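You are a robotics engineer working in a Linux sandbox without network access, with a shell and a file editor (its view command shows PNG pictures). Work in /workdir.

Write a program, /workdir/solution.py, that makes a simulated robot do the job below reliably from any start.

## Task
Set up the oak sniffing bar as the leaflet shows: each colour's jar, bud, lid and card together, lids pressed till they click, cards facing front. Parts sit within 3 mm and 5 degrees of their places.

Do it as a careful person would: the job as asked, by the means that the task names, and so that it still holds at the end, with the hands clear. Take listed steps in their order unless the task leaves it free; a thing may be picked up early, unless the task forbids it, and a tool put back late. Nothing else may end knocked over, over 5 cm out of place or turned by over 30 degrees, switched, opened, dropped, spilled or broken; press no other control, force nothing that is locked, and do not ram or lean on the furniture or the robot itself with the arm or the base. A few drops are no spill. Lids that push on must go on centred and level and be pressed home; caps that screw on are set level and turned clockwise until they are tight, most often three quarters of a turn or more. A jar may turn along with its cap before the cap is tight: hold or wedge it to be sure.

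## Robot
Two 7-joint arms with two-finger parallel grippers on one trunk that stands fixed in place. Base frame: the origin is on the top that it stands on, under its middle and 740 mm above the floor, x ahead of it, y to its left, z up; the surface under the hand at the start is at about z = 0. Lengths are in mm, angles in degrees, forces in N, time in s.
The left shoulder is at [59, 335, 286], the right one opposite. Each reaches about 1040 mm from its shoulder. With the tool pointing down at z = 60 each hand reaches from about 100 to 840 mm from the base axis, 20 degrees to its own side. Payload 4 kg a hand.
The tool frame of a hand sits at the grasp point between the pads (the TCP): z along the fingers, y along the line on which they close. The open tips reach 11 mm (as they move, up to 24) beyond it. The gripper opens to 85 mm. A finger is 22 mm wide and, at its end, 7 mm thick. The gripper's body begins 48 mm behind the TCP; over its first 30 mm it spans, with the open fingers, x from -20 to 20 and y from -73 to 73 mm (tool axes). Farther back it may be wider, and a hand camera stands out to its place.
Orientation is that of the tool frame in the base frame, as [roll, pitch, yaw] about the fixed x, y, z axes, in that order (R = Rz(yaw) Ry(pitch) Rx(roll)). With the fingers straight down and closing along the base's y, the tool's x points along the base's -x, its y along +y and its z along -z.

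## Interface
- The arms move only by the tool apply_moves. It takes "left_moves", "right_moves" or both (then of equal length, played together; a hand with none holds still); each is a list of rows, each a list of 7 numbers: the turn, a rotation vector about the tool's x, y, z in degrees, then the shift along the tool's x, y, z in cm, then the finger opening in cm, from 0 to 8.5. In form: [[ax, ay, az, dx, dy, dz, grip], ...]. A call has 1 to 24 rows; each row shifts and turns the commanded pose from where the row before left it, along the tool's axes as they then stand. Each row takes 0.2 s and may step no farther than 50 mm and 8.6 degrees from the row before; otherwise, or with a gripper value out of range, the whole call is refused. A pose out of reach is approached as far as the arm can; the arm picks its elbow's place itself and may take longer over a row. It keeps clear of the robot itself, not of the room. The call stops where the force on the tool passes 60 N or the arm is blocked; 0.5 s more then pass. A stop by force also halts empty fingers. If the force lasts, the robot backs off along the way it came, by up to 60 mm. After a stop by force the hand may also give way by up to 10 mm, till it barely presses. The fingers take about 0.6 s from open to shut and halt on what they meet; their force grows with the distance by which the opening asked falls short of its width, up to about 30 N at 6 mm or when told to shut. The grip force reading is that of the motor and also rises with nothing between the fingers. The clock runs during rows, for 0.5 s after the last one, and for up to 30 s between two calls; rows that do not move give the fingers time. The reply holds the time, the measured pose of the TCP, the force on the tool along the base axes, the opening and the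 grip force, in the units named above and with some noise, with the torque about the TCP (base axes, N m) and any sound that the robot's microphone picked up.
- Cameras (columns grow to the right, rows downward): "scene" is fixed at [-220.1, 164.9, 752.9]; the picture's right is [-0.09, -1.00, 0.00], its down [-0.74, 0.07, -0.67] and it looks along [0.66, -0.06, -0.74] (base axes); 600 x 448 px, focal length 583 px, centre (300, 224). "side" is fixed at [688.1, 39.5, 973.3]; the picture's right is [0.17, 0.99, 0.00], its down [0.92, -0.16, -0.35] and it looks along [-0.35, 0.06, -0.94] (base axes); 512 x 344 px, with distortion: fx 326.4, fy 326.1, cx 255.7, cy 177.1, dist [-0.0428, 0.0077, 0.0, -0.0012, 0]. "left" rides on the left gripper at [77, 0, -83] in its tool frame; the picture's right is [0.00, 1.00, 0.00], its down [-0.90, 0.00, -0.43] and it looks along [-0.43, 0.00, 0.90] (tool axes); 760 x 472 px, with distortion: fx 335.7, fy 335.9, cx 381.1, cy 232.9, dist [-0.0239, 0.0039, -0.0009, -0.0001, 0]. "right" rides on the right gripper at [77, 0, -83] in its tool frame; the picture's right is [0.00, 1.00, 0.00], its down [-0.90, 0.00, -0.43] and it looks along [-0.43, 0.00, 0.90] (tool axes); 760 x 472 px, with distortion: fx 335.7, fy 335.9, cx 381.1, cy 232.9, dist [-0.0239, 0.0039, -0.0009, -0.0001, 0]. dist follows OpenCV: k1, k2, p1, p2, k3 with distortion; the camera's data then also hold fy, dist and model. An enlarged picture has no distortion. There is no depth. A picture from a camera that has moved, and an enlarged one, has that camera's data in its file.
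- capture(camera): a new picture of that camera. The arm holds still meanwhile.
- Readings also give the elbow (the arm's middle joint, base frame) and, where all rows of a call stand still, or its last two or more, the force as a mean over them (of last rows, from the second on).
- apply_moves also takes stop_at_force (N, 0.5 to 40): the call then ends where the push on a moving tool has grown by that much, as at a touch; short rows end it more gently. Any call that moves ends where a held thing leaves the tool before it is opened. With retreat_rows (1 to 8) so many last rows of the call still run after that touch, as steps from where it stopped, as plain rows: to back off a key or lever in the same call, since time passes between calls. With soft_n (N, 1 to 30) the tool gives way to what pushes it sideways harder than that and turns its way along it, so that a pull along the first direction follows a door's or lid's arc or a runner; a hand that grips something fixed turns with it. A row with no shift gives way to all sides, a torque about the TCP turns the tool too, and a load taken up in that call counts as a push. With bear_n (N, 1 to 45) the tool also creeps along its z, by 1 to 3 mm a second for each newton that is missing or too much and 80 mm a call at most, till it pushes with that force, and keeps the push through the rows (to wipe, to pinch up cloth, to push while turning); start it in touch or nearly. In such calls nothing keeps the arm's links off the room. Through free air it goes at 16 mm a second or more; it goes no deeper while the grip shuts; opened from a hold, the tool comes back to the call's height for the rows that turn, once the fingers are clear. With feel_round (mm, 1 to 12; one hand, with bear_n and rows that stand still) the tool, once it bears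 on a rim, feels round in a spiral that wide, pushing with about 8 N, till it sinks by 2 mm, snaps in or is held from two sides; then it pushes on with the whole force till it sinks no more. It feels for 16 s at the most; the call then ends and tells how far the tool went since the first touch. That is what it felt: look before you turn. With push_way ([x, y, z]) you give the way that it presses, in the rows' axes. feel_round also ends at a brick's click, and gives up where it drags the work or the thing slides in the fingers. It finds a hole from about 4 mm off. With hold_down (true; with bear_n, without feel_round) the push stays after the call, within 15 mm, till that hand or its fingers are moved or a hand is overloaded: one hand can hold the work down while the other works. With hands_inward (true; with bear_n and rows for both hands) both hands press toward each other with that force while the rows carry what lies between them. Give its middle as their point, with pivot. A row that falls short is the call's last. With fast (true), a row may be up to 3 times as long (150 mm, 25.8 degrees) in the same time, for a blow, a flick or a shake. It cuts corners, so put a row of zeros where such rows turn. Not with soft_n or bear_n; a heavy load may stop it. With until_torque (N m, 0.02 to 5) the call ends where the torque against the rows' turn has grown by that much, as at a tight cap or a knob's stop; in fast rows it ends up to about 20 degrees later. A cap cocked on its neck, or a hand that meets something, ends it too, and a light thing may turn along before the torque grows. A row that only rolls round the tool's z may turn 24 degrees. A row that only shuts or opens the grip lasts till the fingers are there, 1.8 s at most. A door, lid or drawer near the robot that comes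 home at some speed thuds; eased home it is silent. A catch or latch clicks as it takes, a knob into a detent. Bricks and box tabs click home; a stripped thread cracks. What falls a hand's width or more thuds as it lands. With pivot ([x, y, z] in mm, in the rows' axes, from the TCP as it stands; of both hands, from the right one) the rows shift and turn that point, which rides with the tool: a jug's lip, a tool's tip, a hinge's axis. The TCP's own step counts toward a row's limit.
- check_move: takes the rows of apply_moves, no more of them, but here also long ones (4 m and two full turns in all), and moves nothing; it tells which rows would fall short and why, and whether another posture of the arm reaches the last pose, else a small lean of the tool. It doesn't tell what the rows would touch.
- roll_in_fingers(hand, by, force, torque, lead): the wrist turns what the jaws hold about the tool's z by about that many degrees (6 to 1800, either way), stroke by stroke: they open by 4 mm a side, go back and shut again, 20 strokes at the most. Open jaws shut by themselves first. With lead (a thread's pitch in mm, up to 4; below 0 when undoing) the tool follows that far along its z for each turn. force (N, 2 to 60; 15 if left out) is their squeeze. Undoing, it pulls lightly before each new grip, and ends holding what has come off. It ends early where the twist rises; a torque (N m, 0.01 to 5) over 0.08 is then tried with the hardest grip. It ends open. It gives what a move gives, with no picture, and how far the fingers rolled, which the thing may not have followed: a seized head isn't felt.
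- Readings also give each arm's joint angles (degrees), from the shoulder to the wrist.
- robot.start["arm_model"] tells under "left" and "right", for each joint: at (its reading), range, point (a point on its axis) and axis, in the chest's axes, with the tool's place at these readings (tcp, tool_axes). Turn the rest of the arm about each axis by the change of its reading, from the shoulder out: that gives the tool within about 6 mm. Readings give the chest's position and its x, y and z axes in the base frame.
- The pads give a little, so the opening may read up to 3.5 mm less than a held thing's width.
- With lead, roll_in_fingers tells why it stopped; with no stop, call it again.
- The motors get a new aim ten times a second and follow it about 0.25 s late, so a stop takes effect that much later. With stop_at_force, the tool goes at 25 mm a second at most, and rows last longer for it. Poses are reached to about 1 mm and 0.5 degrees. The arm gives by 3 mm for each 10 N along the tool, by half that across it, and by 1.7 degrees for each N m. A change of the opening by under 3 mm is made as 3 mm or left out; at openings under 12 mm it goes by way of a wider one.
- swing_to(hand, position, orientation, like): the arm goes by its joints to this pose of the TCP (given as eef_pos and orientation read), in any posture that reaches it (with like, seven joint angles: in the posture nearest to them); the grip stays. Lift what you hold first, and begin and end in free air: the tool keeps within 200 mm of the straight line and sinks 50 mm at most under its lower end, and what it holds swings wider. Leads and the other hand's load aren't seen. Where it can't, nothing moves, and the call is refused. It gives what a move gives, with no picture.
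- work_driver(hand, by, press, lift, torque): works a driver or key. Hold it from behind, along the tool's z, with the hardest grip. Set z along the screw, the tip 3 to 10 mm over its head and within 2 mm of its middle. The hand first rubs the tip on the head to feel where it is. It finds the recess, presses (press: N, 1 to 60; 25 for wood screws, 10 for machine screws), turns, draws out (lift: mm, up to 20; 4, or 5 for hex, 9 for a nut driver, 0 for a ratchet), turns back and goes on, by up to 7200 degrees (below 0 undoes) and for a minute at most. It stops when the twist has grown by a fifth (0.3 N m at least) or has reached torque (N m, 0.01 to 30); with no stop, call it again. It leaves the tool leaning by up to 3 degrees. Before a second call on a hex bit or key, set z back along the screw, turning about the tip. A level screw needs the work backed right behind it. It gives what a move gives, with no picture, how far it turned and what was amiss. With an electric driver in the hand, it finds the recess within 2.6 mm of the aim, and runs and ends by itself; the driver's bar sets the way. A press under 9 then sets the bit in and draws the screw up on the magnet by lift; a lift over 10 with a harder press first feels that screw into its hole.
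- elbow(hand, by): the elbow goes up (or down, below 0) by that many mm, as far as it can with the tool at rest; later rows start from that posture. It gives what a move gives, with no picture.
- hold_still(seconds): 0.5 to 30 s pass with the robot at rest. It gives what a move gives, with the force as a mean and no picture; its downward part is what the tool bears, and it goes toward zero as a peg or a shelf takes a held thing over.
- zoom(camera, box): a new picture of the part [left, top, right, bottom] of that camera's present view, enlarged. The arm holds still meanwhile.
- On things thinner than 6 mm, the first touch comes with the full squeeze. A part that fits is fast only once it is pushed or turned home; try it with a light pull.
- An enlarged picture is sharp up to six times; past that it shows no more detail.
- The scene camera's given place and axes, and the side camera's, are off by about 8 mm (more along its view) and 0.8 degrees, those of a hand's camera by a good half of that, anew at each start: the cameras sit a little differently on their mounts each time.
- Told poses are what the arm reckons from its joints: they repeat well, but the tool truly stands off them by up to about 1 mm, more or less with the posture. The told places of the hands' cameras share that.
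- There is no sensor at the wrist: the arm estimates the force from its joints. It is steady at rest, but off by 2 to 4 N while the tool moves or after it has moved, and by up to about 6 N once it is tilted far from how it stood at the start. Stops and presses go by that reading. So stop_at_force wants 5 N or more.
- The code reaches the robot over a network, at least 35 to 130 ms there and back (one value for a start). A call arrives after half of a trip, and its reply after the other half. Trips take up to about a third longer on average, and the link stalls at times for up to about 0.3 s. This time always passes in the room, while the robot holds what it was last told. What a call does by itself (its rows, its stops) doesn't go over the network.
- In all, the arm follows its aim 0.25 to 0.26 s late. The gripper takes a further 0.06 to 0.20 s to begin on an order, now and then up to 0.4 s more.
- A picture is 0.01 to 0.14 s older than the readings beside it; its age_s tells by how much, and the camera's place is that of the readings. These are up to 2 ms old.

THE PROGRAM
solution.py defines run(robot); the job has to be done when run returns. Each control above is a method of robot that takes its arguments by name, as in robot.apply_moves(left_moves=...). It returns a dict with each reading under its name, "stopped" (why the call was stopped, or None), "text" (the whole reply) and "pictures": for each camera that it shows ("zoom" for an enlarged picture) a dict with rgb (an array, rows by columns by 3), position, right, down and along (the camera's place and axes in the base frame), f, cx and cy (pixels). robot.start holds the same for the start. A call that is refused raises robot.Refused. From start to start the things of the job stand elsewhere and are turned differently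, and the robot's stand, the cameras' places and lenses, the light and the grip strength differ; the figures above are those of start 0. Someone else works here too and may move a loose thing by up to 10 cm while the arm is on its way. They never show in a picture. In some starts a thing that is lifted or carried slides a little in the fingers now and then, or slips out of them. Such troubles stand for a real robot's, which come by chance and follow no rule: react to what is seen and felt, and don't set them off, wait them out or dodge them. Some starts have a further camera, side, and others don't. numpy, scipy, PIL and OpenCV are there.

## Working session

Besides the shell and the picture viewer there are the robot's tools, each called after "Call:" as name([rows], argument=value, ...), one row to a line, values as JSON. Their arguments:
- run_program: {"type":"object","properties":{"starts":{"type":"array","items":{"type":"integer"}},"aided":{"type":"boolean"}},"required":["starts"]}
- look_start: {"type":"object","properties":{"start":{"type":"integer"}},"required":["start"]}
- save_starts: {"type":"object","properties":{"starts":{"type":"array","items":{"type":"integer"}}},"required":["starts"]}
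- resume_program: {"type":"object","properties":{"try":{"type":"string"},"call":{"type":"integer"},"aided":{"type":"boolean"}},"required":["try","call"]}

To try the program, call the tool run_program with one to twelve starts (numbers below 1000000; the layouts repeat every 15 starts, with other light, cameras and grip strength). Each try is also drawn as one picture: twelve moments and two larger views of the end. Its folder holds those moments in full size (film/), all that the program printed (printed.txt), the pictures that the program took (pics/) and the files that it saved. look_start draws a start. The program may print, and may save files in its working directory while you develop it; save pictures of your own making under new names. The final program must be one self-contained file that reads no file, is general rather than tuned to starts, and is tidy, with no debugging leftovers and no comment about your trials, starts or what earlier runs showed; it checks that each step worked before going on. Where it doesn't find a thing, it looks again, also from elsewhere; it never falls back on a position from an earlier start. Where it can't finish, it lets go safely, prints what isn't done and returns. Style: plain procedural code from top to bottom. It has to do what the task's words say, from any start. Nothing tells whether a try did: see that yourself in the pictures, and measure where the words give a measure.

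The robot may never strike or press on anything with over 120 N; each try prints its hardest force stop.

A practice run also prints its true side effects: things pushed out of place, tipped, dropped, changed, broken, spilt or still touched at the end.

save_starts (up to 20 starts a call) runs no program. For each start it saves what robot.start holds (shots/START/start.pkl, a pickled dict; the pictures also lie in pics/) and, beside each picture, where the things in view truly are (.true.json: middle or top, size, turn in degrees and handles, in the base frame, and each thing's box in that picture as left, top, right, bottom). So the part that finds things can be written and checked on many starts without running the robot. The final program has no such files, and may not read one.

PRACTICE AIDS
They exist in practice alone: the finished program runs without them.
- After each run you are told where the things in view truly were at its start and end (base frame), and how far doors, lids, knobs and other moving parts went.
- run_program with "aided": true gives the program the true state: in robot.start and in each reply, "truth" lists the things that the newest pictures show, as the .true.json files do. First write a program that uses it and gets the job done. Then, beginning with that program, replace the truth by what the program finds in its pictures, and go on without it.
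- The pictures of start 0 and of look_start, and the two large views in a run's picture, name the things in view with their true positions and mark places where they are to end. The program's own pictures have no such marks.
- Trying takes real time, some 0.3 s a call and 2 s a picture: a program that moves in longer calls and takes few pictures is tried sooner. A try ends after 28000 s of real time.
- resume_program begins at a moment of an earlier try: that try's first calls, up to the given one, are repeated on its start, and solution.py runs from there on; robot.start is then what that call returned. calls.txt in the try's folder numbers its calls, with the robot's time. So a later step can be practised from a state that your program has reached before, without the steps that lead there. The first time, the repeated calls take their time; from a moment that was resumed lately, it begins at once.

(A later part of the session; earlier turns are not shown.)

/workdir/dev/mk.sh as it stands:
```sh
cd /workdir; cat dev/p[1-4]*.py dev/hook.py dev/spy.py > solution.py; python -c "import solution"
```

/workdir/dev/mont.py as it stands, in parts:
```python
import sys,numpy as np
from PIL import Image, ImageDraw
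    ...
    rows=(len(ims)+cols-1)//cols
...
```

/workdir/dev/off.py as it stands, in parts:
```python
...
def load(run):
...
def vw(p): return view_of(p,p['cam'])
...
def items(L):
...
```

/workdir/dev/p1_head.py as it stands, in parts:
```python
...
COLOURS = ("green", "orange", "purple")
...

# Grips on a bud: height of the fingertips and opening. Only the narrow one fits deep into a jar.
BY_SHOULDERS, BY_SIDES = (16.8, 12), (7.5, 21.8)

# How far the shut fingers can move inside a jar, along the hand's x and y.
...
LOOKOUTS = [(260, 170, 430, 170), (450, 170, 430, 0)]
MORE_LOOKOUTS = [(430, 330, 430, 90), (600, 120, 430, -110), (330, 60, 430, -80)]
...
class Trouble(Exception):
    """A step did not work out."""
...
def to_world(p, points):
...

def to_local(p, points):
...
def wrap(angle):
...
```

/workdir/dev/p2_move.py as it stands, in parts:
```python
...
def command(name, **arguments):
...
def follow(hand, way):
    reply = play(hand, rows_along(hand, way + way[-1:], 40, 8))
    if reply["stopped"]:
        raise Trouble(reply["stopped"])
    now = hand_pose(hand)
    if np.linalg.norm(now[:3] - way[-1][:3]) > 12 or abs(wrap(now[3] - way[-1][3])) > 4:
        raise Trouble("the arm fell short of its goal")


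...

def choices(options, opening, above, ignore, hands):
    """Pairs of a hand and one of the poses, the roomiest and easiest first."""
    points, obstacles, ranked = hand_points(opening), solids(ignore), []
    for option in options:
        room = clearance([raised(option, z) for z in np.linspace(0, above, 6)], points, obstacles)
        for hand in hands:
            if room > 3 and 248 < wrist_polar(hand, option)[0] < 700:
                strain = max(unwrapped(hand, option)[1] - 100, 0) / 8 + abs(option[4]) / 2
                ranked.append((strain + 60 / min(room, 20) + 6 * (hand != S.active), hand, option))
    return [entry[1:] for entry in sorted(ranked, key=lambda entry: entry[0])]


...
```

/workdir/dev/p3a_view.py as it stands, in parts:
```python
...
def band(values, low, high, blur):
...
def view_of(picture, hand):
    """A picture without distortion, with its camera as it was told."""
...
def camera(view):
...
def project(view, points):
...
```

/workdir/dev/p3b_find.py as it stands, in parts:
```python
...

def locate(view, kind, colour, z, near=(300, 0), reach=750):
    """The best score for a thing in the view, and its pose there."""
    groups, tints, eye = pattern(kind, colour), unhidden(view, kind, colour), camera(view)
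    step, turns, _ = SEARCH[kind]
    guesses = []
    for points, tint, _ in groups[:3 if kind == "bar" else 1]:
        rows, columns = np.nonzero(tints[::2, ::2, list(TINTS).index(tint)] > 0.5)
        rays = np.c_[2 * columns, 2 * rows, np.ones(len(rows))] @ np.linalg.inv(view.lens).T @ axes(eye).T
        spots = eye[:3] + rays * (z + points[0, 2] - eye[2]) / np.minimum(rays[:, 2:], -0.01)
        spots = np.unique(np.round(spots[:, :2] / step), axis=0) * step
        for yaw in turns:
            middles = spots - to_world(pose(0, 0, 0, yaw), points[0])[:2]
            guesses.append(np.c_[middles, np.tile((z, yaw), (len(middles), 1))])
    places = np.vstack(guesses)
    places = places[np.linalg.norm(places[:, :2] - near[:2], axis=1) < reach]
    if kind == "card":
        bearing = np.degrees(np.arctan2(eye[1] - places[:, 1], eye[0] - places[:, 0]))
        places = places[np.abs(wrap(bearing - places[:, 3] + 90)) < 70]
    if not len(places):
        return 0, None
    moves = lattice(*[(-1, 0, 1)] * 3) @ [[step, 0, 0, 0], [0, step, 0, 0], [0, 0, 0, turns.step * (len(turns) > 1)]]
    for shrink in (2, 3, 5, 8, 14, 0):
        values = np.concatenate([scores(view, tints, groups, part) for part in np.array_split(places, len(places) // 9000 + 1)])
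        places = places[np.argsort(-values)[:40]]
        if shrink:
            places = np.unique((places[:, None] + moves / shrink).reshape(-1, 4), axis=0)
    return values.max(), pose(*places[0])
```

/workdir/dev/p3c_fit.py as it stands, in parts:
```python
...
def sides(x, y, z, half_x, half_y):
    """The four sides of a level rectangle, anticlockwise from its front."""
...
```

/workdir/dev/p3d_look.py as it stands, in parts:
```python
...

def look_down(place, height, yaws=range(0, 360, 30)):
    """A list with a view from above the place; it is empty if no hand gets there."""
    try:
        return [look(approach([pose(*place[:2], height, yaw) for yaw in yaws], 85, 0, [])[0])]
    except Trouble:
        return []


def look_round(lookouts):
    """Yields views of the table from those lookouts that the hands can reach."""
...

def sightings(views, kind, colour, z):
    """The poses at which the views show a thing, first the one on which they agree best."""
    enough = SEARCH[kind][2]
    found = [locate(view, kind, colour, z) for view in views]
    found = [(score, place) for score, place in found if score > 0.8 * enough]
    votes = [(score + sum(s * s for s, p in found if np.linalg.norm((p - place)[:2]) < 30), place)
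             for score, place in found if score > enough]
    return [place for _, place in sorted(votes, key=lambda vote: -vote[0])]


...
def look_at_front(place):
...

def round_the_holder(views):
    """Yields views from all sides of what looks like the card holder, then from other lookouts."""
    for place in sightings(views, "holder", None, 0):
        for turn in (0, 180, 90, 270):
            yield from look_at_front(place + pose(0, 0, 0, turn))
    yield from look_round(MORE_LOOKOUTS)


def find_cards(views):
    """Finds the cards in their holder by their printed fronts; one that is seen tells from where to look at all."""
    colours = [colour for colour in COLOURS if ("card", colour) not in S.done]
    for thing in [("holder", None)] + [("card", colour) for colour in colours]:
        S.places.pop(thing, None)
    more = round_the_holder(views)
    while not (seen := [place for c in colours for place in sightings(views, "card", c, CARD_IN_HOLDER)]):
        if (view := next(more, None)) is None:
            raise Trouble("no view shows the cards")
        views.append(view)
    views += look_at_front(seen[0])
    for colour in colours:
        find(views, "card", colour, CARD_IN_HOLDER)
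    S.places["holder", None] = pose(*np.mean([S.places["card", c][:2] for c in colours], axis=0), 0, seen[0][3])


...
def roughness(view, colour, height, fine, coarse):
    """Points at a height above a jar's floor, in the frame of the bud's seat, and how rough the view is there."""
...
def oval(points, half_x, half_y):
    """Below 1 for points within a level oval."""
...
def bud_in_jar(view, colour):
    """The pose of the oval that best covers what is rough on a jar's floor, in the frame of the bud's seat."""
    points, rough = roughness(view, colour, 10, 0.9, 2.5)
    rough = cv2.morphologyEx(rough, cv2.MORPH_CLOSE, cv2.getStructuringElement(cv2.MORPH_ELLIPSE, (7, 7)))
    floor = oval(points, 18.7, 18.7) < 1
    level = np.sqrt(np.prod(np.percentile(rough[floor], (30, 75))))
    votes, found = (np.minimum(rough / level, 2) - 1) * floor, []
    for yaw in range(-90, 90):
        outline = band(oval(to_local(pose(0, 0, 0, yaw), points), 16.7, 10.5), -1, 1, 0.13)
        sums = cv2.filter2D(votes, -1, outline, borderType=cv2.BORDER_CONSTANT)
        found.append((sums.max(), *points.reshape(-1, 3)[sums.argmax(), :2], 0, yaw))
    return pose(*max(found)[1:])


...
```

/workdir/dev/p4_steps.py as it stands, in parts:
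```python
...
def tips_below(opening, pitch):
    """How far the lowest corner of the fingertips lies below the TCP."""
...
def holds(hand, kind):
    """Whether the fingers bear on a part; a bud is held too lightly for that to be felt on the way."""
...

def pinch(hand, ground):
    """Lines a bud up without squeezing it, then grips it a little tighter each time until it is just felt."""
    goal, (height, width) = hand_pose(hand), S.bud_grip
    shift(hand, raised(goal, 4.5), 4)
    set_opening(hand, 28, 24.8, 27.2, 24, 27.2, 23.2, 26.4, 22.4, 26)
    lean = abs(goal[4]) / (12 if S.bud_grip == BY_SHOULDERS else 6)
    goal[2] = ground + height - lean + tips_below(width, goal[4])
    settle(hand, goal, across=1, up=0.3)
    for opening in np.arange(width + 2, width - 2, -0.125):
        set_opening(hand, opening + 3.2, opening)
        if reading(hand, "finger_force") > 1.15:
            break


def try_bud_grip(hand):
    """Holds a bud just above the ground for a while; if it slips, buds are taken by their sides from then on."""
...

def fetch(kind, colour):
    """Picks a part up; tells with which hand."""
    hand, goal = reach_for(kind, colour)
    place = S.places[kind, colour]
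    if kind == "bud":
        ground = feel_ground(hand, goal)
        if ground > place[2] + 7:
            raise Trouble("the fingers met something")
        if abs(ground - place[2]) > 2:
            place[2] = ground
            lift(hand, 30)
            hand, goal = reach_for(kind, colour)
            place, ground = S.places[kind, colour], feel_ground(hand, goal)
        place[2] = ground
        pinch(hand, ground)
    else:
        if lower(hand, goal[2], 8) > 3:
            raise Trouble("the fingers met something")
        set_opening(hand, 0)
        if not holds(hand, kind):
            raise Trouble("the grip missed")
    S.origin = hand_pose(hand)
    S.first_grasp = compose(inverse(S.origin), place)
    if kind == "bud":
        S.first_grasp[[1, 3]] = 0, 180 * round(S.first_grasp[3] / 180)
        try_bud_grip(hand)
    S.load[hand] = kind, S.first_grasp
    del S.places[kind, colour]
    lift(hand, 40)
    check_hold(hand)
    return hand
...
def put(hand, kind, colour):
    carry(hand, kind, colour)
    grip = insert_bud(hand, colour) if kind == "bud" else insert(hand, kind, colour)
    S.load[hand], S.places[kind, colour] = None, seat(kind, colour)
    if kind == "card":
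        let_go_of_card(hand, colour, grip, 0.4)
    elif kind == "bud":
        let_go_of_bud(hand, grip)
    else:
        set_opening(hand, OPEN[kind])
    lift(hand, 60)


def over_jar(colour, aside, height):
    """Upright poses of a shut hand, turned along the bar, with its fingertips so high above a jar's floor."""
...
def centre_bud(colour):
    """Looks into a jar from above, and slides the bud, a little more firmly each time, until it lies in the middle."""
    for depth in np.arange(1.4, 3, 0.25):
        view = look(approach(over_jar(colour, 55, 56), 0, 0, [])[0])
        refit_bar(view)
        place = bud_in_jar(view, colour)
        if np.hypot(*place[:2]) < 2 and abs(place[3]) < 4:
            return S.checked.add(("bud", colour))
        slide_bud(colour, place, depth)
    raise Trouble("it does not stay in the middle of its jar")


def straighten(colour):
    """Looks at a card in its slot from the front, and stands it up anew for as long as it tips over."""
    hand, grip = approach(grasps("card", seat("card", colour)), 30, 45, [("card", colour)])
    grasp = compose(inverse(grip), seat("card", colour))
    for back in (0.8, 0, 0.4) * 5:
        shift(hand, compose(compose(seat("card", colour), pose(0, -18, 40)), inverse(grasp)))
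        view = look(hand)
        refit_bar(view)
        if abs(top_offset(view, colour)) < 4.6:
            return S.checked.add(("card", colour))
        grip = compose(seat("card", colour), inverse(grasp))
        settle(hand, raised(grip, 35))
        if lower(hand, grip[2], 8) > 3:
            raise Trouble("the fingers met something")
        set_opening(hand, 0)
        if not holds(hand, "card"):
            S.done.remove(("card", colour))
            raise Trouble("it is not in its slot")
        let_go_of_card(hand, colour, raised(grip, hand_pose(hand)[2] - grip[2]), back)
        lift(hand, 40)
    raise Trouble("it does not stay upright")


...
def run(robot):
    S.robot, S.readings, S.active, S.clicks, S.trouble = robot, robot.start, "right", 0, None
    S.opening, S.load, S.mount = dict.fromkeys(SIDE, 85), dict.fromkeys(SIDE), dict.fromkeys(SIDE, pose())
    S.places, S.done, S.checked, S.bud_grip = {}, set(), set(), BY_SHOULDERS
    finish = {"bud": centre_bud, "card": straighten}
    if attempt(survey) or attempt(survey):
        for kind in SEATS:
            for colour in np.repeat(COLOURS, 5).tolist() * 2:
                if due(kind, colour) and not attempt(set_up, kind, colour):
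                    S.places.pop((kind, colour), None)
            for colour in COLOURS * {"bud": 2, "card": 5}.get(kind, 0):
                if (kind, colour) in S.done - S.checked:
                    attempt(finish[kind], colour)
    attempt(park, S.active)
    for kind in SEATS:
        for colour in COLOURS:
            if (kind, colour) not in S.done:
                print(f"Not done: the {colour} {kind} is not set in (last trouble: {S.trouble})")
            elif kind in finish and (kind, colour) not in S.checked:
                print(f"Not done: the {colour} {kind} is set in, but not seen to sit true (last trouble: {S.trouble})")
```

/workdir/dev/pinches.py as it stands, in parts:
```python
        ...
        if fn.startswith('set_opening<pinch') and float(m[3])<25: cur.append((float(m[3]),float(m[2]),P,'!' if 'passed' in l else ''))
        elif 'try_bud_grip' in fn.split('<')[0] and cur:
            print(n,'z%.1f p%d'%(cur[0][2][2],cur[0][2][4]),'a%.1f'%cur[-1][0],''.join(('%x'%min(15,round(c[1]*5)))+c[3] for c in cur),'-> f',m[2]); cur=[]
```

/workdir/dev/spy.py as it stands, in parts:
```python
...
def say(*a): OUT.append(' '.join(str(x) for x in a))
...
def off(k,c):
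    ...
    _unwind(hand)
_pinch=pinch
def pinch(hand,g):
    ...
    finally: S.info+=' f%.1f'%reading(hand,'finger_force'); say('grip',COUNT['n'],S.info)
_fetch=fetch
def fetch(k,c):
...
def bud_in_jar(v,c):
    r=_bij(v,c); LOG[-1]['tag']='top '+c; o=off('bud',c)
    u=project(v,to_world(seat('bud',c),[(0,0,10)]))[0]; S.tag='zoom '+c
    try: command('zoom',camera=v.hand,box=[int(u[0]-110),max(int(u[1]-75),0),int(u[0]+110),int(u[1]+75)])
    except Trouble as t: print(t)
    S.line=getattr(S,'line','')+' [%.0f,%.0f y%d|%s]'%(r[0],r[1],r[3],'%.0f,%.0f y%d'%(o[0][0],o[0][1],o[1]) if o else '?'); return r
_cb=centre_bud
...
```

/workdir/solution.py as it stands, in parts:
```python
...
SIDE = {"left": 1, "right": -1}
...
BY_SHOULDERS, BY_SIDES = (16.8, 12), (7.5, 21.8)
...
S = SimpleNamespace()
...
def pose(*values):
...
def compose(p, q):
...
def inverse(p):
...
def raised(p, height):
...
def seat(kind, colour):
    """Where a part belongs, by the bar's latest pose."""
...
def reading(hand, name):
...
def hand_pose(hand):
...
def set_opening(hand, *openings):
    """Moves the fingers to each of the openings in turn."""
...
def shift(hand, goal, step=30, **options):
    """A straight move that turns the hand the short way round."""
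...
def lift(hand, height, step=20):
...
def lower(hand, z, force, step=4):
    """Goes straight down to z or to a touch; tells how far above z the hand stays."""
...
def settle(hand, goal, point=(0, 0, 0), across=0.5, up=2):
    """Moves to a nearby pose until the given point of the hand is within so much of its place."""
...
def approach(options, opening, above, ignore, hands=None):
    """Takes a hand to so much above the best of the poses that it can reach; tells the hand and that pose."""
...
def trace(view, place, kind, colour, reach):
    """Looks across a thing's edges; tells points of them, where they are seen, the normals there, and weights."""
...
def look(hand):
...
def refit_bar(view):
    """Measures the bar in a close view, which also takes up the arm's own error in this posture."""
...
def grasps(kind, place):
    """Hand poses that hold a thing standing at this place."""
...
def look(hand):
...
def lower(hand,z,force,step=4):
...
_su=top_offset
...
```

```bash
cd /workdir && for r in runs/06[45]_start* runs/072_start*; do echo "${r#runs/} $(grep '^card' $r/said.txt | awk '{printf "%s%s/%s ", substr($2,1,1), $4, substr($7,2)}')"; done | cut -c1-330; grep 'let_go_of_card' runs/072_start23/trace.txt | sed -n '9,28p' | cut -c1-165
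```

```text
064_start16 
065_start15 g8.8/5 g8.8/5 g-8.5/5 g8.8/5 g8.8/5 g-8.5/5 g8.8/5 g8.8/5 g-8.5/5 g8.8/5 g9.0/5 g8.8/5 g8.8/5 g3.0/1 o8.8/5 o-8.8/5 o-0.2/0 p8.5/5 p8.5/5 p8.5/5 p-0.2/0 g3.5/2 o-0.2/0 
065_start23 g8.8/5 g8.8/5 g0.0/0 o8.8/5 o8.8/5 o-0.2/0 p8.8/5 p3.0/1 g0.2/0 o0.0/0 
065_start24 g2.8/1 o3.0/1 p8.8/5 p8.5/5 p2.5/1 g2.5/1 o3.0/1 
065_start25 g3.0/1 o3.0/1 p2.0/1 g3.0/1 o3.0/2 
065_start26 g3.0/1 o3.0/1 p3.0/1 g3.2/1 o3.0/1 
065_start27 g8.8/5 g3.0/1 o-8.5/5 o3.2/1 p2.5/1 g3.2/1 o3.0/2 
065_start43 g2.2/1 o2.5/1 p-9.0/5 p8.5/5 p3.2/2 g2.2/1 o2.5/1 
065_start44 g2.8/1 o2.2/1 p2.2/1 g2.8/1 o2.2/1 
072_start15 g2.8/1 o3.0/1 p8.8/5 p8.5/5 p8.5/5 p8.8/5 p8.5/5 p8.5/5 p8.8/5 p8.8/5 p-0.5/0 g3.0/1 o3.5/2 
072_start18 
072_start23 g3.0/1 o2.5/1 p8.8/5 p8.8/5 p8.8/5 p8.8/5 p8.8/5 p8.8/5 p-8.5/5 p8.8/5 p8.8/5 p-8.8/5 p8.8/5 p8.8/5 p8.8/5 p8.8/5 p8.8/5 g3.0/1 o3.0/1 p8.8/5 p8.8/5 p0.0/0 g3.0/1 o3.0/1 
072_start24 g2.2/1 o8.8/5 o9.0/5 o8.8/5 o0.5/0 p2.8/1 g2.2/1 o0.5/0 
072_start27 g8.8/5 g3.5/2 o8.8/5 o3.0/1 p3.0/1 g3.5/2 o2.8/1 
072_start45 g2.8/1 o-8.5/5 o3.2/2 p8.8/5 p8.8/5 p2.5/1 g2.8/1 o3.2/2 
072_start46 g2.5/1 o2.5/1 p8.8/5 p4.2/2 g2.5/1 o2.5/1 
072_start47 g-8.8/5 g3.5/2 o8.8/5 o3.2/2 p2.2/1 g3.8/2 o3.0/2 
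593 shift<let_go_of_card<put<set_up r [318.7 -42.1 126.6 -37.1   0.   -1. ] gap 2.9/20.1 ask 1.9 F[0.4, 0.5, 1.5] q[2, 57, -83, 110, 59, 74, 36]   
594 set_opening<let_go_of_card<put<set_up r [318.8 -42.  125.5 -37.1   0.   -1. ] gap 30.0/0.0 ask 30.0 F[1.2, 0.5, -0.4] q[2, 57, -83, 110, 59, 74, 36]   
622 shift<let_go_of_card<put<set_up r [395.1 -99.6 129.9 -36.9  -0.2  -1.3] gap 2.9/36.2 ask 0.0 F[1.3, 1.7, -0.6] q[-9, 60, -84, 106, 61, 78, 50]   
623 shift<let_go_of_card<put<set_up r [394.9 -99.1 126.7 -36.9  -0.3  -1.4] gap 2.9/36.8 ask 0.0 F[0.3, 1.3, -0.7] q[-9, 60, -84, 106, 61, 78, 50]   
624 set_opening<let_go_of_card<put<set_up r [ 394.8 -100.   126.6  -37.1   -0.3   -1.2] gap 2.9/19.7 ask 1.9 F[0.4, 2.7, -0.8] q[-9, 60, -84, 106, 61, 78, 50]   
625 shift<let_go_of_card<put<set_up r [395.2 -99.  126.4 -37.1  -0.3  -1.3] gap 2.9/20.5 ask 1.9 F[-0.1, 0.9, 2.2] q[-9, 60, -84, 106, 61, 78, 50]   
626 set_opening<let_go_of_card<put<set_up r [395.3 -99.2 125.4 -37.1  -0.3  -1.3] gap 30.0/0.0 ask 30.0 F[-0.5, 0.9, -1.4] q[-9, 60, -84, 106, 61, 78, 50]   
638 shift<let_go_of_card<straighten<set_up r [394.8 -99.8 129.6 -36.8   0.1  -1.1] gap 2.9/37.0 ask 0.0 F[0.6, 0.2, -1.0] q[-9, 59, -84, 106, 61, 77, 51]   
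639 shift<let_go_of_card<straighten<set_up r [394.6 -99.4 126.2 -36.8   0.1  -1.1] gap 2.9/36.7 ask 0.0 F[0.2, 0.2, -0.5] q[-9, 59, -84, 106, 61, 77, 51]   
640 set_opening<let_go_of_card<straighten<set_up r [394.6 -99.4 126.2 -36.8   0.1  -1.1] gap 2.9/19.5 ask 1.9 F[0.4, 0.1, -0.2] q[-9, 59, -84, 106, 61, 77, 51]   
641 shift<let_go_of_card<straighten<set_up r [394.5 -99.4 126.2 -36.8   0.1  -1. ] gap 2.9/19.7 ask 1.9 F[0.2, 0.3, -0.2] q[-9, 59, -84, 106, 61, 77, 51]   
642 set_opening<let_go_of_card<straighten<set_up r [394.5 -99.4 126.1 -36.8   0.1  -1. ] gap 30.0/0.2 ask 30.0 F[0.1, 0.2, -0.2] q[-9, 59, -84, 106, 61, 77, 51]   
650 shift<let_go_of_card<straighten<set_up r [ 394.6 -100.4  129.6  -36.8    0.1   -0.9] gap 2.9/36.6 ask 0.0 F[0.7, 1.1, -0.3] q[-10, 59, -84, 106, 61, 77, 51]   
651 shift<let_go_of_card<straighten<set_up r [ 395.1 -100.3  126.3  -36.8   -0.3   -1.2] gap 2.9/36.4 ask 0.0 F[0.1, 2.0, -1.2] q[-9, 59, -84, 106, 61, 78, 50]   
652 set_opening<let_go_of_card<straighten<set_up r [ 395.1 -100.3  126.2  -36.8   -0.3   -1.2] gap 2.9/20.0 ask 1.9 F[0.1, 1.1, -0.8] q[-9, 59, -84, 106, 61, 77, 50]
653 shift<let_go_of_card<straighten<set_up r [ 395.4 -100.3  126.3  -36.8    0.    -1.2] gap 2.9/20.3 ask 1.9 F[0.3, 0.2, -0.2] q[-9, 60, -84, 106, 61, 77, 51]   
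654 set_opening<let_go_of_card<straighten<set_up r [ 395.3 -100.1  125.3  -36.8    0.1   -1.2] gap 30.0/0.1 ask 30.0 F[-0.2, 0.8, -0.7] q[-9, 60, -84, 106, 61, 77, 5
663 shift<let_go_of_card<straighten<set_up r [ 395.1 -100.8  129.7  -36.8    0.5   -1. ] gap 2.9/36.4 ask 0.0 F[-0.8, 3.0, -0.7] q[-10, 59, -84, 106, 61, 77, 51]   
664 shift<let_go_of_card<straighten<set_up r [395.5 -99.9 127.  -36.8   0.3  -1.3] gap 2.9/36.3 ask 0.0 F[-2.9, 2.6, 0.0] q[-9, 60, -84, 106, 61, 77, 51]   
665 set_opening<let_go_of_card<straighten<set_up r [395.2 -99.7 126.8 -36.8   0.1  -1.3] gap 2.9/19.7 ask 1.9 F[-2.2, 2.1, -0.8] q[-9, 60, -84, 106, 61, 77, 51]   grep: runs/064_start16/said.txt: No such file or directory
```

```bash
cd /workdir && cat > dev/mkres.py <<'EOF'
import sys,pickle,numpy as np
run,call=sys.argv[1],int(sys.argv[2]); O=[p for p in pickle.load(open(f'/workdir/runs/{run}/log.pkl','rb')) if p['n']<=call]
M={h:[p['mount'] for p in O if p['cam']==h][-1].tolist() for h in('left','right')}; p=O[-1]
ask=[l for l in open(f'/workdir/runs/{run}/trace.txt') if l.startswith(f'{call} ')][0].split('ask ')[1].split()[0]
print(f'''
def restore(robot):
    S.robot,S.readings,S.clicks,S.bud_grip=robot,robot.start,0,BY_SIDES
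    S.load=dict.fromkeys(SIDE); S.checked=set(); S.mount={{h:np.array(m) for h,m in {M}.items()}}
    S.places={{k:np.array(v) for k,v in { {k:v.round(2).tolist() for k,v in p['places'].items()} }.items()}}
    S.done={p['done']}
    S.active={p['cam']!r}; S.opening={{k:round(reading(k,'finger_gap')) for k in SIDE}}; S.opening[S.active]={ask}
'''.replace('np.str_',''))
EOF
cat > dev/x8.py <<'EOF'
def _run(robot):
    restore(robot); colour=COL; out={}
    hand,grip=approach(grasps("card",seat("card",colour)),30,45,[("card",colour)]); grasp=compose(inverse(grip),seat("card",colour))
    for rep in range(4):
      for back,lean,sink in VAR:
        grip=compose(seat("card",colour),inverse(grasp)); settle(hand,raised(grip,35)); lower(hand,grip[2],8); set_opening(hand,0)
        grip=raised(grip,hand_pose(hand)[2]-grip[2]); slot=seat("card",colour)
        leaning=compose(compose(slot,pose(0,back,0,0,0,-lean)),compose(inverse(slot),grip))
        shift(hand,raised(leaning,3),3); shift(hand,leaning,1.5); set_opening(hand,1.9); shift(hand,raised(leaning,-sink),1.5); set_opening(hand,30); lift(hand,40)
        shift(hand,compose(compose(seat("card",colour),pose(0,-18,40)),inverse(grasp))); v=look(hand); refit_bar(v)
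        out.setdefault((back,lean,sink),[]).append('%.0f'%_su(v,colour))
    for k,v in out.items(): print(k,*v)
VAR=[(b,l,.6) for l in(1,.5,0) for b in(0,.4,.8)]+[(1.3,1,.6),(1.3,.5,.6),(-.5,0,.6)]
EOF
grep -E '^(62[6-9]|63[0-3]) ' runs/072_start23/trace.txt | cut -c1-60
sh dev/mk.sh; python3 dev/mkres.py 072_start23 631 >> solution.py; cat dev/x8.py >> solution.py; echo "COL='purple'" >> solution.py
```

```text
626 set_opening<let_go_of_card<put<set_up r [395.3 -99.2 125
627 shift<lift<put<set_up r [394.8 -99.5 185.9 -37.1  -0.2  
628 look<set_up<attempt<run r [394.8 -99.5 185.9 -37.1  -0.2
629 approach<straighten<set_up<attempt r [394.8 -99.5 185.9 
630 follow<approach<straighten<set_up r [ 394.3 -101.8  171.
631 shift<straighten<set_up<attempt r [ 382.9 -116.   166.4 
632 look<straighten<set_up<attempt r [ 382.9 -116.   166.4  
633 shift<settle<straighten<set_up r [ 393.2 -101.1  161.4  
```

Call:
resume_program(try="072_start23", call=631, aided=true)

```text
start 23: the program ran to its end; ended at 1451 s after 589 calls; force stops 0; side effects: none; picture: runs/073_start23/film.png
truly, at the start (base frame, mm): oak jar bar middle [292.0, -77.0, 14.0], turned -37.0 degrees; green sniffing jar middle [2.0, 148.0, 26.0], turned -65.0 degrees; green bud middle [388.0, -388.0, 14.0], turned 32.0 degrees; green name card middle [525.0, -196.0, 63.0], turned -51.0 degrees; orange sniffing jar middle [144.0, 124.0, 26.0], turned -32.0 degrees; orange bud middle [324.0, -317.0, 14.0], turned 46.0 degrees; orange name card middle [554.0, -172.0, 63.0], turned -51.0 degrees; purple sniffing jar middle [37.0, -88.0, 26.0], turned -38.0 degrees; purple bud middle [356.0, -353.0, 14.0], turned 60.0 degrees; purple name card middle [495.0, -219.0, 63.0],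 turned -51.0 degrees; green lens lid middle [234.0, 192.0, 8.0], turned -53.0 degrees; orange lens lid middle [64.0, 91.0, 8.0], turned -52.0 degrees; purple lens lid middle [75.0, 203.0, 8.0], turned -27.0 degrees; leaflet middle [520.0, 172.0, 133.0], turned -51.0 degrees; sample tray middle [356.0, -353.0, 4.0], turned -48.0 degrees; card holder middle [524.0, -196.0, 13.0], turned -51.0 degrees
truly, at the end (base frame, mm): oak jar bar middle [292.0, -77.0, 14.0], turned -37.0 degrees; green sniffing jar middle [210.0, -25.0, 41.0], turned 139.0 degrees; green bud middle [209.0, -25.0, 45.0], turned 145.0 degrees; green name card middle [241.0, 15.0, 73.0], turned -37.0 degrees; orange sniffing jar middle [287.0, -83.0, 41.0], turned -67.0 degrees; orange bud middle [287.0, -82.0, 45.0], turned 145.0 degrees; orange name card middle [319.0, -42.0, 73.0], turned -37.0 degrees; purple sniffing jar middle [364.0, -141.0, 41.0], turned -121.0 degrees; purple bud middle [363.0, -141.0, 45.0], turned 142.0 degrees; purple name card middle [394.0, -103.0, 73.0], turned -37.0 degrees; green lens lid middle [210.0, -25.0, 69.0], turned -90.0 degrees; orange lens lid middle [287.0, -83.0, 69.0], turned -89.0 degrees; purple lens lid middle [364.0, -141.0, 69.0], turned 101.0 degrees; card holder middle [522.0, -197.0, 13.0], turned -51.0 degrees; sample tray middle [356.0, -353.0, 4.0], turned -48.0 degrees; leaflet middle [520.0, 172.0, 133.0], turned -51.0 degrees
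(0, 1, 0.6) 9 -9 0 -0
(0.4, 1, 0.6) 9 8 0 9
(0.8, 1, 0.6) 3 2 9 9
(0, 0.5, 0.6) -9 9 0 8
(0.4, 0.5, 0.6) 8 9 9 9
(0.8, 0.5, 0.6) -9 8 9 9
(0, 0, 0.6) 9 9 -9 -9
(0.4, 0, 0.6) 9 -0 9 8
(0.8, 0, 0.6) -9 9 -9 8
(1.3, 1, 0.6) 8 2 3 3
(1.3, 0.5, 0.6) 8 9 9 3
(-0.5, 0, 0.6) -9 9 -9 -2

589 1450.8
```

```bash
cd /workdir && n=$(grep 'shift<straighten' runs/072_start15/trace.txt | awk '{print $1}' | tr '\n' ' '); echo $n; grep '^card' runs/072_start15/said.txt | head -4
sh dev/mk.sh; c=$(grep '^card purple' runs/072_start15/said.txt | head -1 | awk '{print $3-1}'); echo $c; python3 dev/mkres.py 072_start15 $c >> solution.py; cat dev/x8.py >> solution.py; echo "COL='purple'; VAR=[(b,l,.6) for l in(1,1.5) for b in(0,.4,.8,1.3,1.8,2.4)]" >> solution.py
```

```text
600 636 669 680 695 710 725 737 752 763 774 778 782
card green 601 2.8 -0,3,0 y0 t1
card orange 637 3.0 -0,2,0 y0 t1
card purple 670 8.8 1,4,-0 y0 t5
card purple 681 8.5 -0,5,-0 y0 t5
669
```

Call:
resume_program(try="072_start15", call=669, aided=true)

```text
start 15: the program ran to its end; ended at 1456 s after 587 calls; force stops 0; side effects: none; picture: runs/074_start15/film.png
truly, at the start (base frame, mm): oak jar bar middle [427.0, 78.0, 14.0], turned -153.0 degrees; green sniffing jar middle [426.0, 439.0, 26.0], turned -171.0 degrees; green bud middle [125.0, 28.0, 14.0], turned -36.0 degrees; green name card middle [247.0, -126.0, 63.0], turned -124.0 degrees; orange sniffing jar middle [540.0, 270.0, 26.0], turned -126.0 degrees; orange bud middle [167.0, 114.0, 14.0], turned -22.0 degrees; orange name card middle [279.0, -147.0, 63.0], turned -124.0 degrees; purple sniffing jar middle [398.0, 336.0, 26.0], turned -161.0 degrees; purple bud middle [146.0, 71.0, 14.0], turned -8.0 degrees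; purple name card middle [216.0, -105.0, 63.0], turned -124.0 degrees; green lens lid middle [660.0, 173.0, 8.0], turned -133.0 degrees; orange lens lid middle [514.0, 365.0, 8.0], turned -129.0 degrees; purple lens lid middle [743.0, 212.0, 8.0], turned -165.0 degrees; leaflet middle [572.0, -139.0, 133.0], turned -139.0 degrees; card holder middle [246.0, -125.0, 13.0], turned -124.0 degrees
truly, at the end (base frame, mm): oak jar bar middle [427.0, 78.0, 14.0], turned -153.0 degrees; green sniffing jar middle [510.0, 128.0, 41.0], turned 96.0 degrees; green bud middle [510.0, 129.0, 45.0], turned -148.0 degrees; green name card middle [534.0, 80.0, 72.0], turned -153.0 degrees; orange sniffing jar middle [423.0, 84.0, 41.0], turned -50.0 degrees; orange bud middle [424.0, 87.0, 45.0], turned 30.0 degrees; orange name card middle [448.0, 37.0, 72.0], turned -153.0 degrees; purple sniffing jar middle [338.0, 41.0, 41.0], turned -165.0 degrees; purple bud middle [339.0, 42.0, 45.0], turned 25.0 degrees; purple name card middle [361.0, -7.0, 72.0], turned -153.0 degrees; green lens lid middle [510.0, 128.0, 69.0], turned -166.0 degrees; orange lens lid middle [423.0, 84.0, 69.0], turned -177.0 degrees; purple lens lid middle [338.0, 41.0, 69.0], turned -168.0 degrees; card holder middle [244.0, -123.0, 13.0], turned -123.0 degrees; sample tray middle [145.0, 71.0, 4.0], turned -116.0 degrees; leaflet middle [572.0, -139.0, 133.0], turned -139.0 degrees
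(0, 1, 0.6) -0 -0 -9 -9
(0.4, 1, 0.6) 9 8 -0 -0
(0.8, 1, 0.6) 2 2 8 9
(1.3, 1, 0.6) 3 8 -9 8
(1.8, 1, 0.6) 3 3 8 2
(2.4, 1, 0.6) 8 8 4 4
(0, 1.5, 0.6) 9 8 8 8
(0.4, 1.5, 0.6) -9 9 9 9
(0.8, 1.5, 0.6) 8 8 9 8
(1.3, 1.5, 0.6) 9 8 9 3
(1.8, 1.5, 0.6) 8 4 4 3
(2.4, 1.5, 0.6) 8 8 5 9

587 1455.6
```

```bash
cd /workdir && grep -E '^(49[7-9]|50[0-9]|51[0-3]) ' runs/072_start46/trace.txt | cut -c1-200; cat > dev/t9.py <<'EOF'
exec(open('dev/off.py').read())
D=[]
for run in sys.argv[2:]:
    L=load(run)
    for p,z in zip(L,L[1:]):
        if p['tag'].startswith('top'):
            c=p['tag'].split()[1]; S.places=dict(p['places']); S.mount={p['cam']:p['mount']}; v=vw(p); refit_bar(v); s=seat('bud',c); t=p['truth'][c+' bud']
            D.append((v,vw(z),c,dict(S.places),dict(S.mount),np.r_[to_local(s,t['centre'])[:2],wrap(2*(t['yaw']-s[3]))/2],np.sign(to_local(s,camera(v)[:3])[0])))
def est(view,colour,h=10,a=.9,b=2.5,ax=(16.7,10.5),soft=.13,R=18.7,fill=7,lo=30,hi=75):
    points,rough=roughness(view,colour,h,a,b)
    rough=cv2.morphologyEx(rough,cv2.MORPH_CLOSE,cv2.getStructuringElement(cv2.MORPH_ELLIPSE,(fill,fill)))
    floor=oval(points,R,R)<1
    level=np.sqrt(np.prod(np.percentile(rough[floor],(lo,hi))))
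    votes,found=(np.minimum(rough/level,2)-1)*floor,[]
    for yaw in range(-20,20):
        sums=cv2.filter2D(votes,-1,band(oval(to_local(pose(0,0,0,yaw),points),*ax),-1,1,soft),borderType=cv2.BORDER_CONSTANT)
        found.append((sums.max(),*points.reshape(-1,3)[sums.argmax(),:2],yaw))
    return np.array(max(found)[1:])
for kw in eval(sys.argv[1]):
    zm=kw.pop('zoom',0); E=[]
    for v,z,c,S.places,S.mount,t,sg in D: E.append((est(z if zm else v,c,**kw)-t)*(sg,1,1))
    E=np.array(E); print(zm,kw,len(E),'mean',E.mean(0).round(1),'sd',E.std(0).round(1),'max',np.abs(E).max(0).round(1))
EOF
python3 dev/t9.py "[{},dict(h=13),dict(h=16),dict(h=13,R=18),dict(h=13,R=19.5),dict(h=13,soft=.2),dict(h=13,fill=11),dict(h=13,ax=(16,10)),dict(zoom=1),dict(zoom=1,h=13),dict(zoom=1,h=13,a=.5,b=1.5)]" 072_start{15,23,24,27,45,46,47}
```

```text
497 follow<approach<reach_for<fetch r [184.2 311.9 112.1  45.2  -0.1   0.1] gap 72.0/0.1 ask 72.0 F[-0.3, 0.2, 1.8] q[59, 73, -74, 48, 67, 90, 119]   
498 look<reach_for<fetch<fetch r [184.2 311.9 112.1  45.2  -0.1   0.1] gap 72.0/0.1 ask 72.0 F[-0.3, 0.2, 1.8] q[59, 73, -74, 48, 67, 90, 119]   
499 shift<settle<reach_for<fetch r [183.8 311.3  52.5  44.6   0.    0.1] gap 72.0/0.1 ask 72.0 F[-0.3, 0.6, 2.8] q[58, 77, -73, 52, 69, 85, 116]   
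500 shift<settle<reach_for<fetch r [183.6 310.9  53.3  44.7   0.    0.1] gap 72.0/0.0 ask 72.0 F[0.4, -0.3, 2.2] q[58, 77, -73, 52, 69, 84, 116]   
501 shift<settle<reach_for<fetch r [183.6 310.9  53.3  44.7   0.    0.1] gap 72.0/0.1 ask 72.0 F[0.4, -0.3, 2.2] q[58, 77, -73, 52, 69, 84, 116]   
502 shift<settle<reach_for<fetch r [183.6 310.9  53.2  44.7   0.    0.1] gap 72.0/0.1 ask 72.0 F[0.4, -0.2, 2.2] q[58, 77, -73, 52, 69, 84, 116]   
503 shift<settle<reach_for<fetch r [183.6 310.9  53.2  44.7   0.    0.1] gap 72.0/0.0 ask 72.0 F[0.3, -0.2, 2.1] q[58, 77, -73, 52, 69, 84, 116]   
504 look<reach_for<fetch<fetch r [183.6 310.9  53.2  44.7   0.    0.1] gap 72.0/0.0 ask 72.0 F[0.3, -0.2, 2.1] q[58, 77, -73, 52, 69, 84, 116]   
505 shift<settle<reach_for<fetch r [183.6 310.9  53.2  44.7   0.    0.1] gap 72.0/0.0 ask 72.0 F[0.4, -0.3, 2.1] q[58, 77, -73, 52, 69, 84, 116]   
506 shift<settle<reach_for<fetch r [183.6 310.9  53.2  44.7   0.    0.1] gap 72.0/0.1 ask 72.0 F[0.4, -0.3, 2.2] q[58, 77, -73, 52, 69, 84, 116]   
507 shift<settle<reach_for<fetch r [183.6 310.9  53.2  44.7   0.    0.1] gap 72.0/0.0 ask 72.0 F[0.3, -0.3, 2.2] q[58, 77, -73, 52, 69, 84, 116]   
508 shift<settle<reach_for<fetch r [183.6 310.9  53.2  44.7   0.    0.1] gap 72.0/0.1 ask 72.0 F[0.3, -0.3, 2.2] q[58, 77, -73, 52, 69, 84, 116]   
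509 shift<settle<reach_for<fetch r [183.6 310.9  53.2  44.7   0.    0.1] gap 72.0/0.0 ask 72.0 F[0.3, -0.3, 2.2] q[58, 77, -73, 52, 69, 84, 116]   
510 shift<lower<lower<fetch r [183.6 310.9  53.2  44.7   0.    0.1] gap 72.0/0.1 ask 72.0 F[0.4, -0.3, 2.2] q[58, 77, -73, 52, 69, 84, 116]   
511 shift<lift<free_hand<attempt r [183.3 311.3 112.8  44.7   0.    0.1] gap 72.0/0.1 ask 72.0 F[-0.3, 1.0, 0.1] q[59, 73, -75, 49, 68, 90, 118]   
512 approach<look_down<find_again<set_up r [183.3 311.3 112.8  44.7   0.    0.1] gap 72.0/0.1 ask 85.0 F[-0.3, 1.0, 0.1] q[59, 73, -75, 49, 68, 90, 118]   right hand would fall short: row 1, 2, 3, 4, 
513 approach<look_down<find_again<set_up r [183.3 311.3 112.8  44.7   0.    0.1] gap 72.0/0.1 ask 85.0 F[-0.3, 1.0, 0.1] q[59, 73, -75, 49, 68, 90, 118]   right hand would fall short: row 1, 2, 3, 4, 
0 {} 44 mean [-0.9 -0.3 -0.7] sd [0.7 0.9 2.9] max [2.5 2.2 7.7]
0 {'h': 13} 44 mean [-0.6 -0.3 -0.7] sd [0.8 0.8 2.8] max [2.3 2.2 7.2]
0 {'h': 16} 44 mean [-0.2 -0.3 -0.9] sd [0.9 0.9 2.7] max [2.3 2.6 8.2]
0 {'h': 13, 'R': 18} 44 mean [-0.5 -0.3 -0.7] sd [0.8 0.9 2.7] max [2.3 2.2 7.2]
0 {'h': 13, 'R': 19.5} 44 mean [-0.5 -0.3 -0.8] sd [0.9 0.9 3.1] max [2.7 2.6 8.2]
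0 {'h': 13, 'soft': 0.2} 44 mean [-0.6 -0.3 -0.8] sd [0.9 0.9 2.8] max [3.1 2.6 7.2]
0 {'h': 13, 'fill': 11} 44 mean [-0.6 -0.3 -0.7] sd [0.9 0.9 2.9] max [2.7 3.  9.2]
0 {'h': 13, 'ax': (16, 10)} 44 mean [-0.5 -0.3 -0.8] sd [0.8 0.9 3.1] max [2.3 1.8 7.3]
1 {} 44 mean [-0.8 -0.5 -0. ] sd [0.8 0.7 2.6] max [2.3 1.8 9.7]
1 {'h': 13} 44 mean [-0.5 -0.5 -0.1] sd [0.8 0.7 2.5] max [2.3 2.2 7.7]
1 {'h': 13, 'a': 0.5, 'b': 1.5} 44 mean [-0.6 -0.5 -0.1] sd [0.8 0.7 2.1] max [2.3 2.  7.7]
```

```bash
cd /workdir && python3 - <<'EOF'
f='dev/p1_head.py'; s=open(f).read()
s=s.replace('''# Grips on a bud: height of the fingertips and opening. Only the narrow one fits deep into a jar.
BY_SHOULDERS, BY_SIDES = (16.8, 12), (7.5, 21.8)
''','''# Grips on a bud: height of the fingertips, widest and narrowest opening. Only the first fits deep into a jar.
BY_SHOULDERS, BY_SIDES = (16.8, 13.5, 10), (7.5, 21.6, 19.8)
''')
open(f,'w').write(s)

f='dev/p4_steps.py'; s=open(f).read()
a=s.index('def pinch'); b=s.index('def fetch')
s=s[:a]+'''def keeps_hold(hand):
    """Raises a pinched bud a little and waits; tells whether the fingers still bear on it."""
    shift(hand, raised(hand_pose(hand), 5), 3)
    command("hold_still", seconds=3)
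    return reading(hand, "finger_force") > 0.45


def pinch(hand, ground):
    """Lines a bud up without squeezing it, and grips it a little tighter each time until it holds; tells the hand's pose.

    Once a bud has slipped out of the grip on its shoulders, buds are taken by their sides.
    """
    goal, (height, widest, narrowest) = hand_pose(hand), S.bud_grip
    shift(hand, raised(goal, 4.5), 4)
    set_opening(hand, 28, 24.8, 27.2, 24, 27.2, 23.2, 26.4, 22.4, 26)
    lean = abs(goal[4]) / (12 if S.bud_grip == BY_SHOULDERS else 6)
    goal[2] = ground + height - lean + tips_below(widest, goal[4])
    settle(hand, goal, across=1, up=0.3)
    for opening in np.arange(widest, narrowest, -0.125):
        set_opening(hand, opening + 3.2, opening)
        if reading(hand, "finger_force") > 1.15 or opening < narrowest + 0.13:
            grip = hand_pose(hand)
            if keeps_hold(hand):
                return grip
            if S.bud_grip == BY_SHOULDERS:
                break
            shift(hand, goal, 2)
            set_opening(hand, 26)
            settle(hand, goal, across=1, up=0.3)
    S.bud_grip = BY_SIDES
    raise Trouble("it slips out of the fingers")


'''+s[b:]
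s=s.replace('''        place[2] = ground
        pinch(hand, ground)
    else:
        if lower(hand, goal[2], 8) > 3:
            raise Trouble("the fingers met something")
        set_opening(hand, 0)
        if not holds(hand, kind):
            raise Trouble("the grip missed")
    S.origin = hand_pose(hand)
    S.first_grasp = compose(inverse(S.origin), place)
    if kind == "bud":
        S.first_grasp[[1, 3]] = 0, 180 * round(S.first_grasp[3] / 180)
        try_bud_grip(hand)
''','''        place[2] = ground
        S.origin = pinch(hand, ground)
    else:
        if lower(hand, goal[2], 8) > 3:
            S.awkward.append((hand, goal))
            raise Trouble("the fingers met something")
        set_opening(hand, 0)
        if not holds(hand, kind):
            raise Trouble("the grip missed")
        S.origin = hand_pose(hand)
    S.first_grasp = compose(inverse(S.origin), place)
    if kind == "bud":
        S.first_grasp[[1, 3]] = 0, 180 * round(S.first_grasp[3] / 180)
''')
s=s.replace('''        if ground > place[2] + 7:
''','''        if ground > place[2] + 7:
            S.awkward.append((hand, goal))
''')
s=s.replace("for back in (0.8, 0, 0.4) * 5:","for back in (0.8, 1.3, 0, 0.4) * 4:")
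s=s.replace('''        view = look(approach(over_jar(colour, 55, 56), 0, 0, [])[0])
        refit_bar(view)
        place = bud_in_jar(view, colour)
        if np.hypot(*place[:2]) < 2 and abs(place[3]) < 4:''','''        hand = approach(over_jar(colour, 55, 56), 0, 0, [])[0]
        view = look(hand)
        refit_bar(view)
        place = bud_in_jar(look_closer(view, seat("bud", colour)), colour)
        if np.hypot(*place[:2]) < 1.7 and abs(place[3]) < 3.5:''').replace('''        hand = approach(over_jar(colour, 55, 56), 0, 0, [])[0]
        view = look(hand)
''','''        view = look(approach(over_jar(colour, 55, 56), 0, 0, [])[0])
''')
s=s.replace("S.places, S.done, S.checked, S.bud_grip = {}, set(), set(), BY_SHOULDERS","S.places, S.done, S.checked, S.awkward, S.bud_grip = {}, set(), set(), [], BY_SHOULDERS")
s=s.replace("np.repeat(COLOURS, 5).tolist() * 2","np.repeat(COLOURS, 8).tolist() * 2")
open(f,'w').write(s)

f='dev/p2_move.py'; s=open(f).read()
s=s.replace('''        raise Trouble("the arm fell short of its goal")''','''        S.awkward.append((hand, way[-1]))
        raise Trouble("the arm fell short of its goal")''')
s=s.replace('''def choices(''','''def failures_at(hand, p):
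    """How often the hand was held up at much the same place and turn."""
    return sum(other == hand and np.hypot(*(p - q)[:2]) < 20 and abs(wrap(p[3] - q[3])) < 40 for other, q in S.awkward)


def choices(''').replace('''                ranked.append((strain + 60 / min(room, 20) + 6 * (hand != S.active), hand, option))''','''                cost = strain + 60 / min(room, 20) + 6 * (hand != S.active) + 20 * failures_at(hand, option)
                ranked.append((cost, hand, option))''')
open(f,'w').write(s)

f='dev/p3b_find.py'; s=open(f).read()
s=s.replace('''def locate(view, kind, colour, z, near=(300, 0), reach=750):
    """The best score for a thing in the view, and its pose there."""''','''def locate(view, kind, colour, z, near=(300, 0), reach=680, ruled_out=()):
    """The best score for a thing in the view, away from the places that are ruled out, and its pose there."""''')
s=s.replace('''    if kind == "card":
        bearing''','''    for other in ruled_out:
        places = places[np.linalg.norm(places[:, :2] - other[:2], axis=1) > 100]
    if kind == "card":
        bearing''')
open(f,'w').write(s)

f='dev/p3d_look.py'; s=open(f).read()
s=s.replace('''def look_down(''','''def look_closer(view, place):
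    """An enlarged view of the part of a view round a place."""
    u, v = np.clip(project(view, place[:3]), 90, np.array(view.soft.shape[1::-1]) - 90).astype(int).tolist()
    return view_of(command("zoom", camera=view.hand, box=[u - 90, v - 90, u + 90, v + 90])["pictures"]["zoom"], view.hand)


def look_down(''')
s=s.replace("def sightings(views, kind, colour, z):","def sightings(views, kind, colour, z, ruled_out=()):").replace("found = [locate(view, kind, colour, z) for view in views]","found = [locate(view, kind, colour, z, ruled_out=ruled_out) for view in views]")
a=s.index('def round_the_holder'); b=s.index('def find_cards')
s=s[:a]+'''def round_the_holder(views):
    """Yields views from all sides of one thing after another that looks like the card holder, and from other lookouts."""
    visited = []
    for lookouts in ([], MORE_LOOKOUTS, [], [], LOOKOUTS, []):
        for place in sightings(views, "holder", None, 0, visited)[:1]:
            visited.append(place)
            for turn in (0, 180, 90, 270):
                yield from look_at_front(place + pose(0, 0, 0, turn))
        yield from look_round(lookouts)


'''+s[b:]
s=s.replace("roughness(view, colour, 10, 0.9, 2.5)","roughness(view, colour, 15, 0.5, 1.5)")
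open(f,'w').write(s)

f='dev/spy.py'; s=open(f).read()
a=s.index('_pinch=pinch'); b=s.index('_fetch=fetch')
s=s[:a]+'''_kh=keeps_hold
def keeps_hold(hand):
    f=reading(hand,'finger_force'); r=_kh(hand); S.info='a%.1f f%.1f p%d f%.1f'%(S.opening[hand],f,hand_pose(hand)[4],reading(hand,'finger_force')); say('grip',COUNT['n'],S.info); return r
'''+s[b:]
a=s.index("    u=project(v,to_world(seat('bud',c)"); b=s.index("    S.line=getattr")
s=s[:a]+s[b:]
s=s.replace("LOG[-1]['tag']='top '+c;","LOG[-2]['tag']='top '+c;")
open(f,'w').write(s)
EOF
sed -i "s/S.robot,S.readings,S.clicks,S.bud_grip=robot,robot.start,0,BY_SIDES/S.robot,S.readings,S.clicks,S.bud_grip,S.awkward=robot,robot.start,0,BY_SIDES,[]/" dev/mkres.py; sed -i "s/'try_bud_grip'/'keeps_hold'/" dev/pinches.py
sh dev/mk.sh; cat > dev/t10.py <<'EOF'
exec(open('dev/off.py').read())
L=load('072_start18'); P=L[20]['places']; S.places={k:v for k,v in P.items() if k[0] in('bar','leaflet')}; S.done=set(); S.mount={h:[p['mount'] for p in L[:22] if p['cam']==h][-1] for h in SIDE}
V=[vw(p) for p in L[:4]]; vis=[]
for i in range(3):
    print([(round(s,2),None if p is None else p[:4].round()) for s,p in [locate(v,'holder',None,0,ruled_out=vis) for v in V]]); r=sightings(V,'holder',None,0,vis)[:1]; print(r); vis+=r
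EOF
python3 dev/t10.py
```

```text
[(np.float32(0.42), array([-238.,  267.,    0.,  139.])), (np.float32(0.66), array([ 519., -187.,    0.,  171.])), (np.float32(0.34), array([ 260., -265.,    0.,   78.])), (np.float32(0.64), array([ 523., -174.,    0.,   -9.]))]
[array([ 519.02, -187.42,    0.  ,  171.14,    0.  ,    0.  ])]
[(np.float32(0.42), array([-238.,  267.,    0.,  139.])), (np.float32(0.42), array([ 748., -515.,    0.,  133.])), (np.float32(0.34), array([ 260., -265.,    0.,   78.])), (np.float32(0.45), array([ 812., -467.,    0.,   36.]))]
[]
[(np.float32(0.42), array([-238.,  267.,    0.,  139.])), (np.float32(0.42), array([ 748., -515.,    0.,  133.])), (np.float32(0.34), array([ 260., -265.,    0.,   78.])), (np.float32(0.45), array([ 812., -467.,    0.,   36.]))]
[]
```

```bash
cd /workdir && sh dev/mk.sh && grep -c keeps_hold solution.py && ls runs | tail -3
```

```text
4
072_start47
073_start23
074_start15
```

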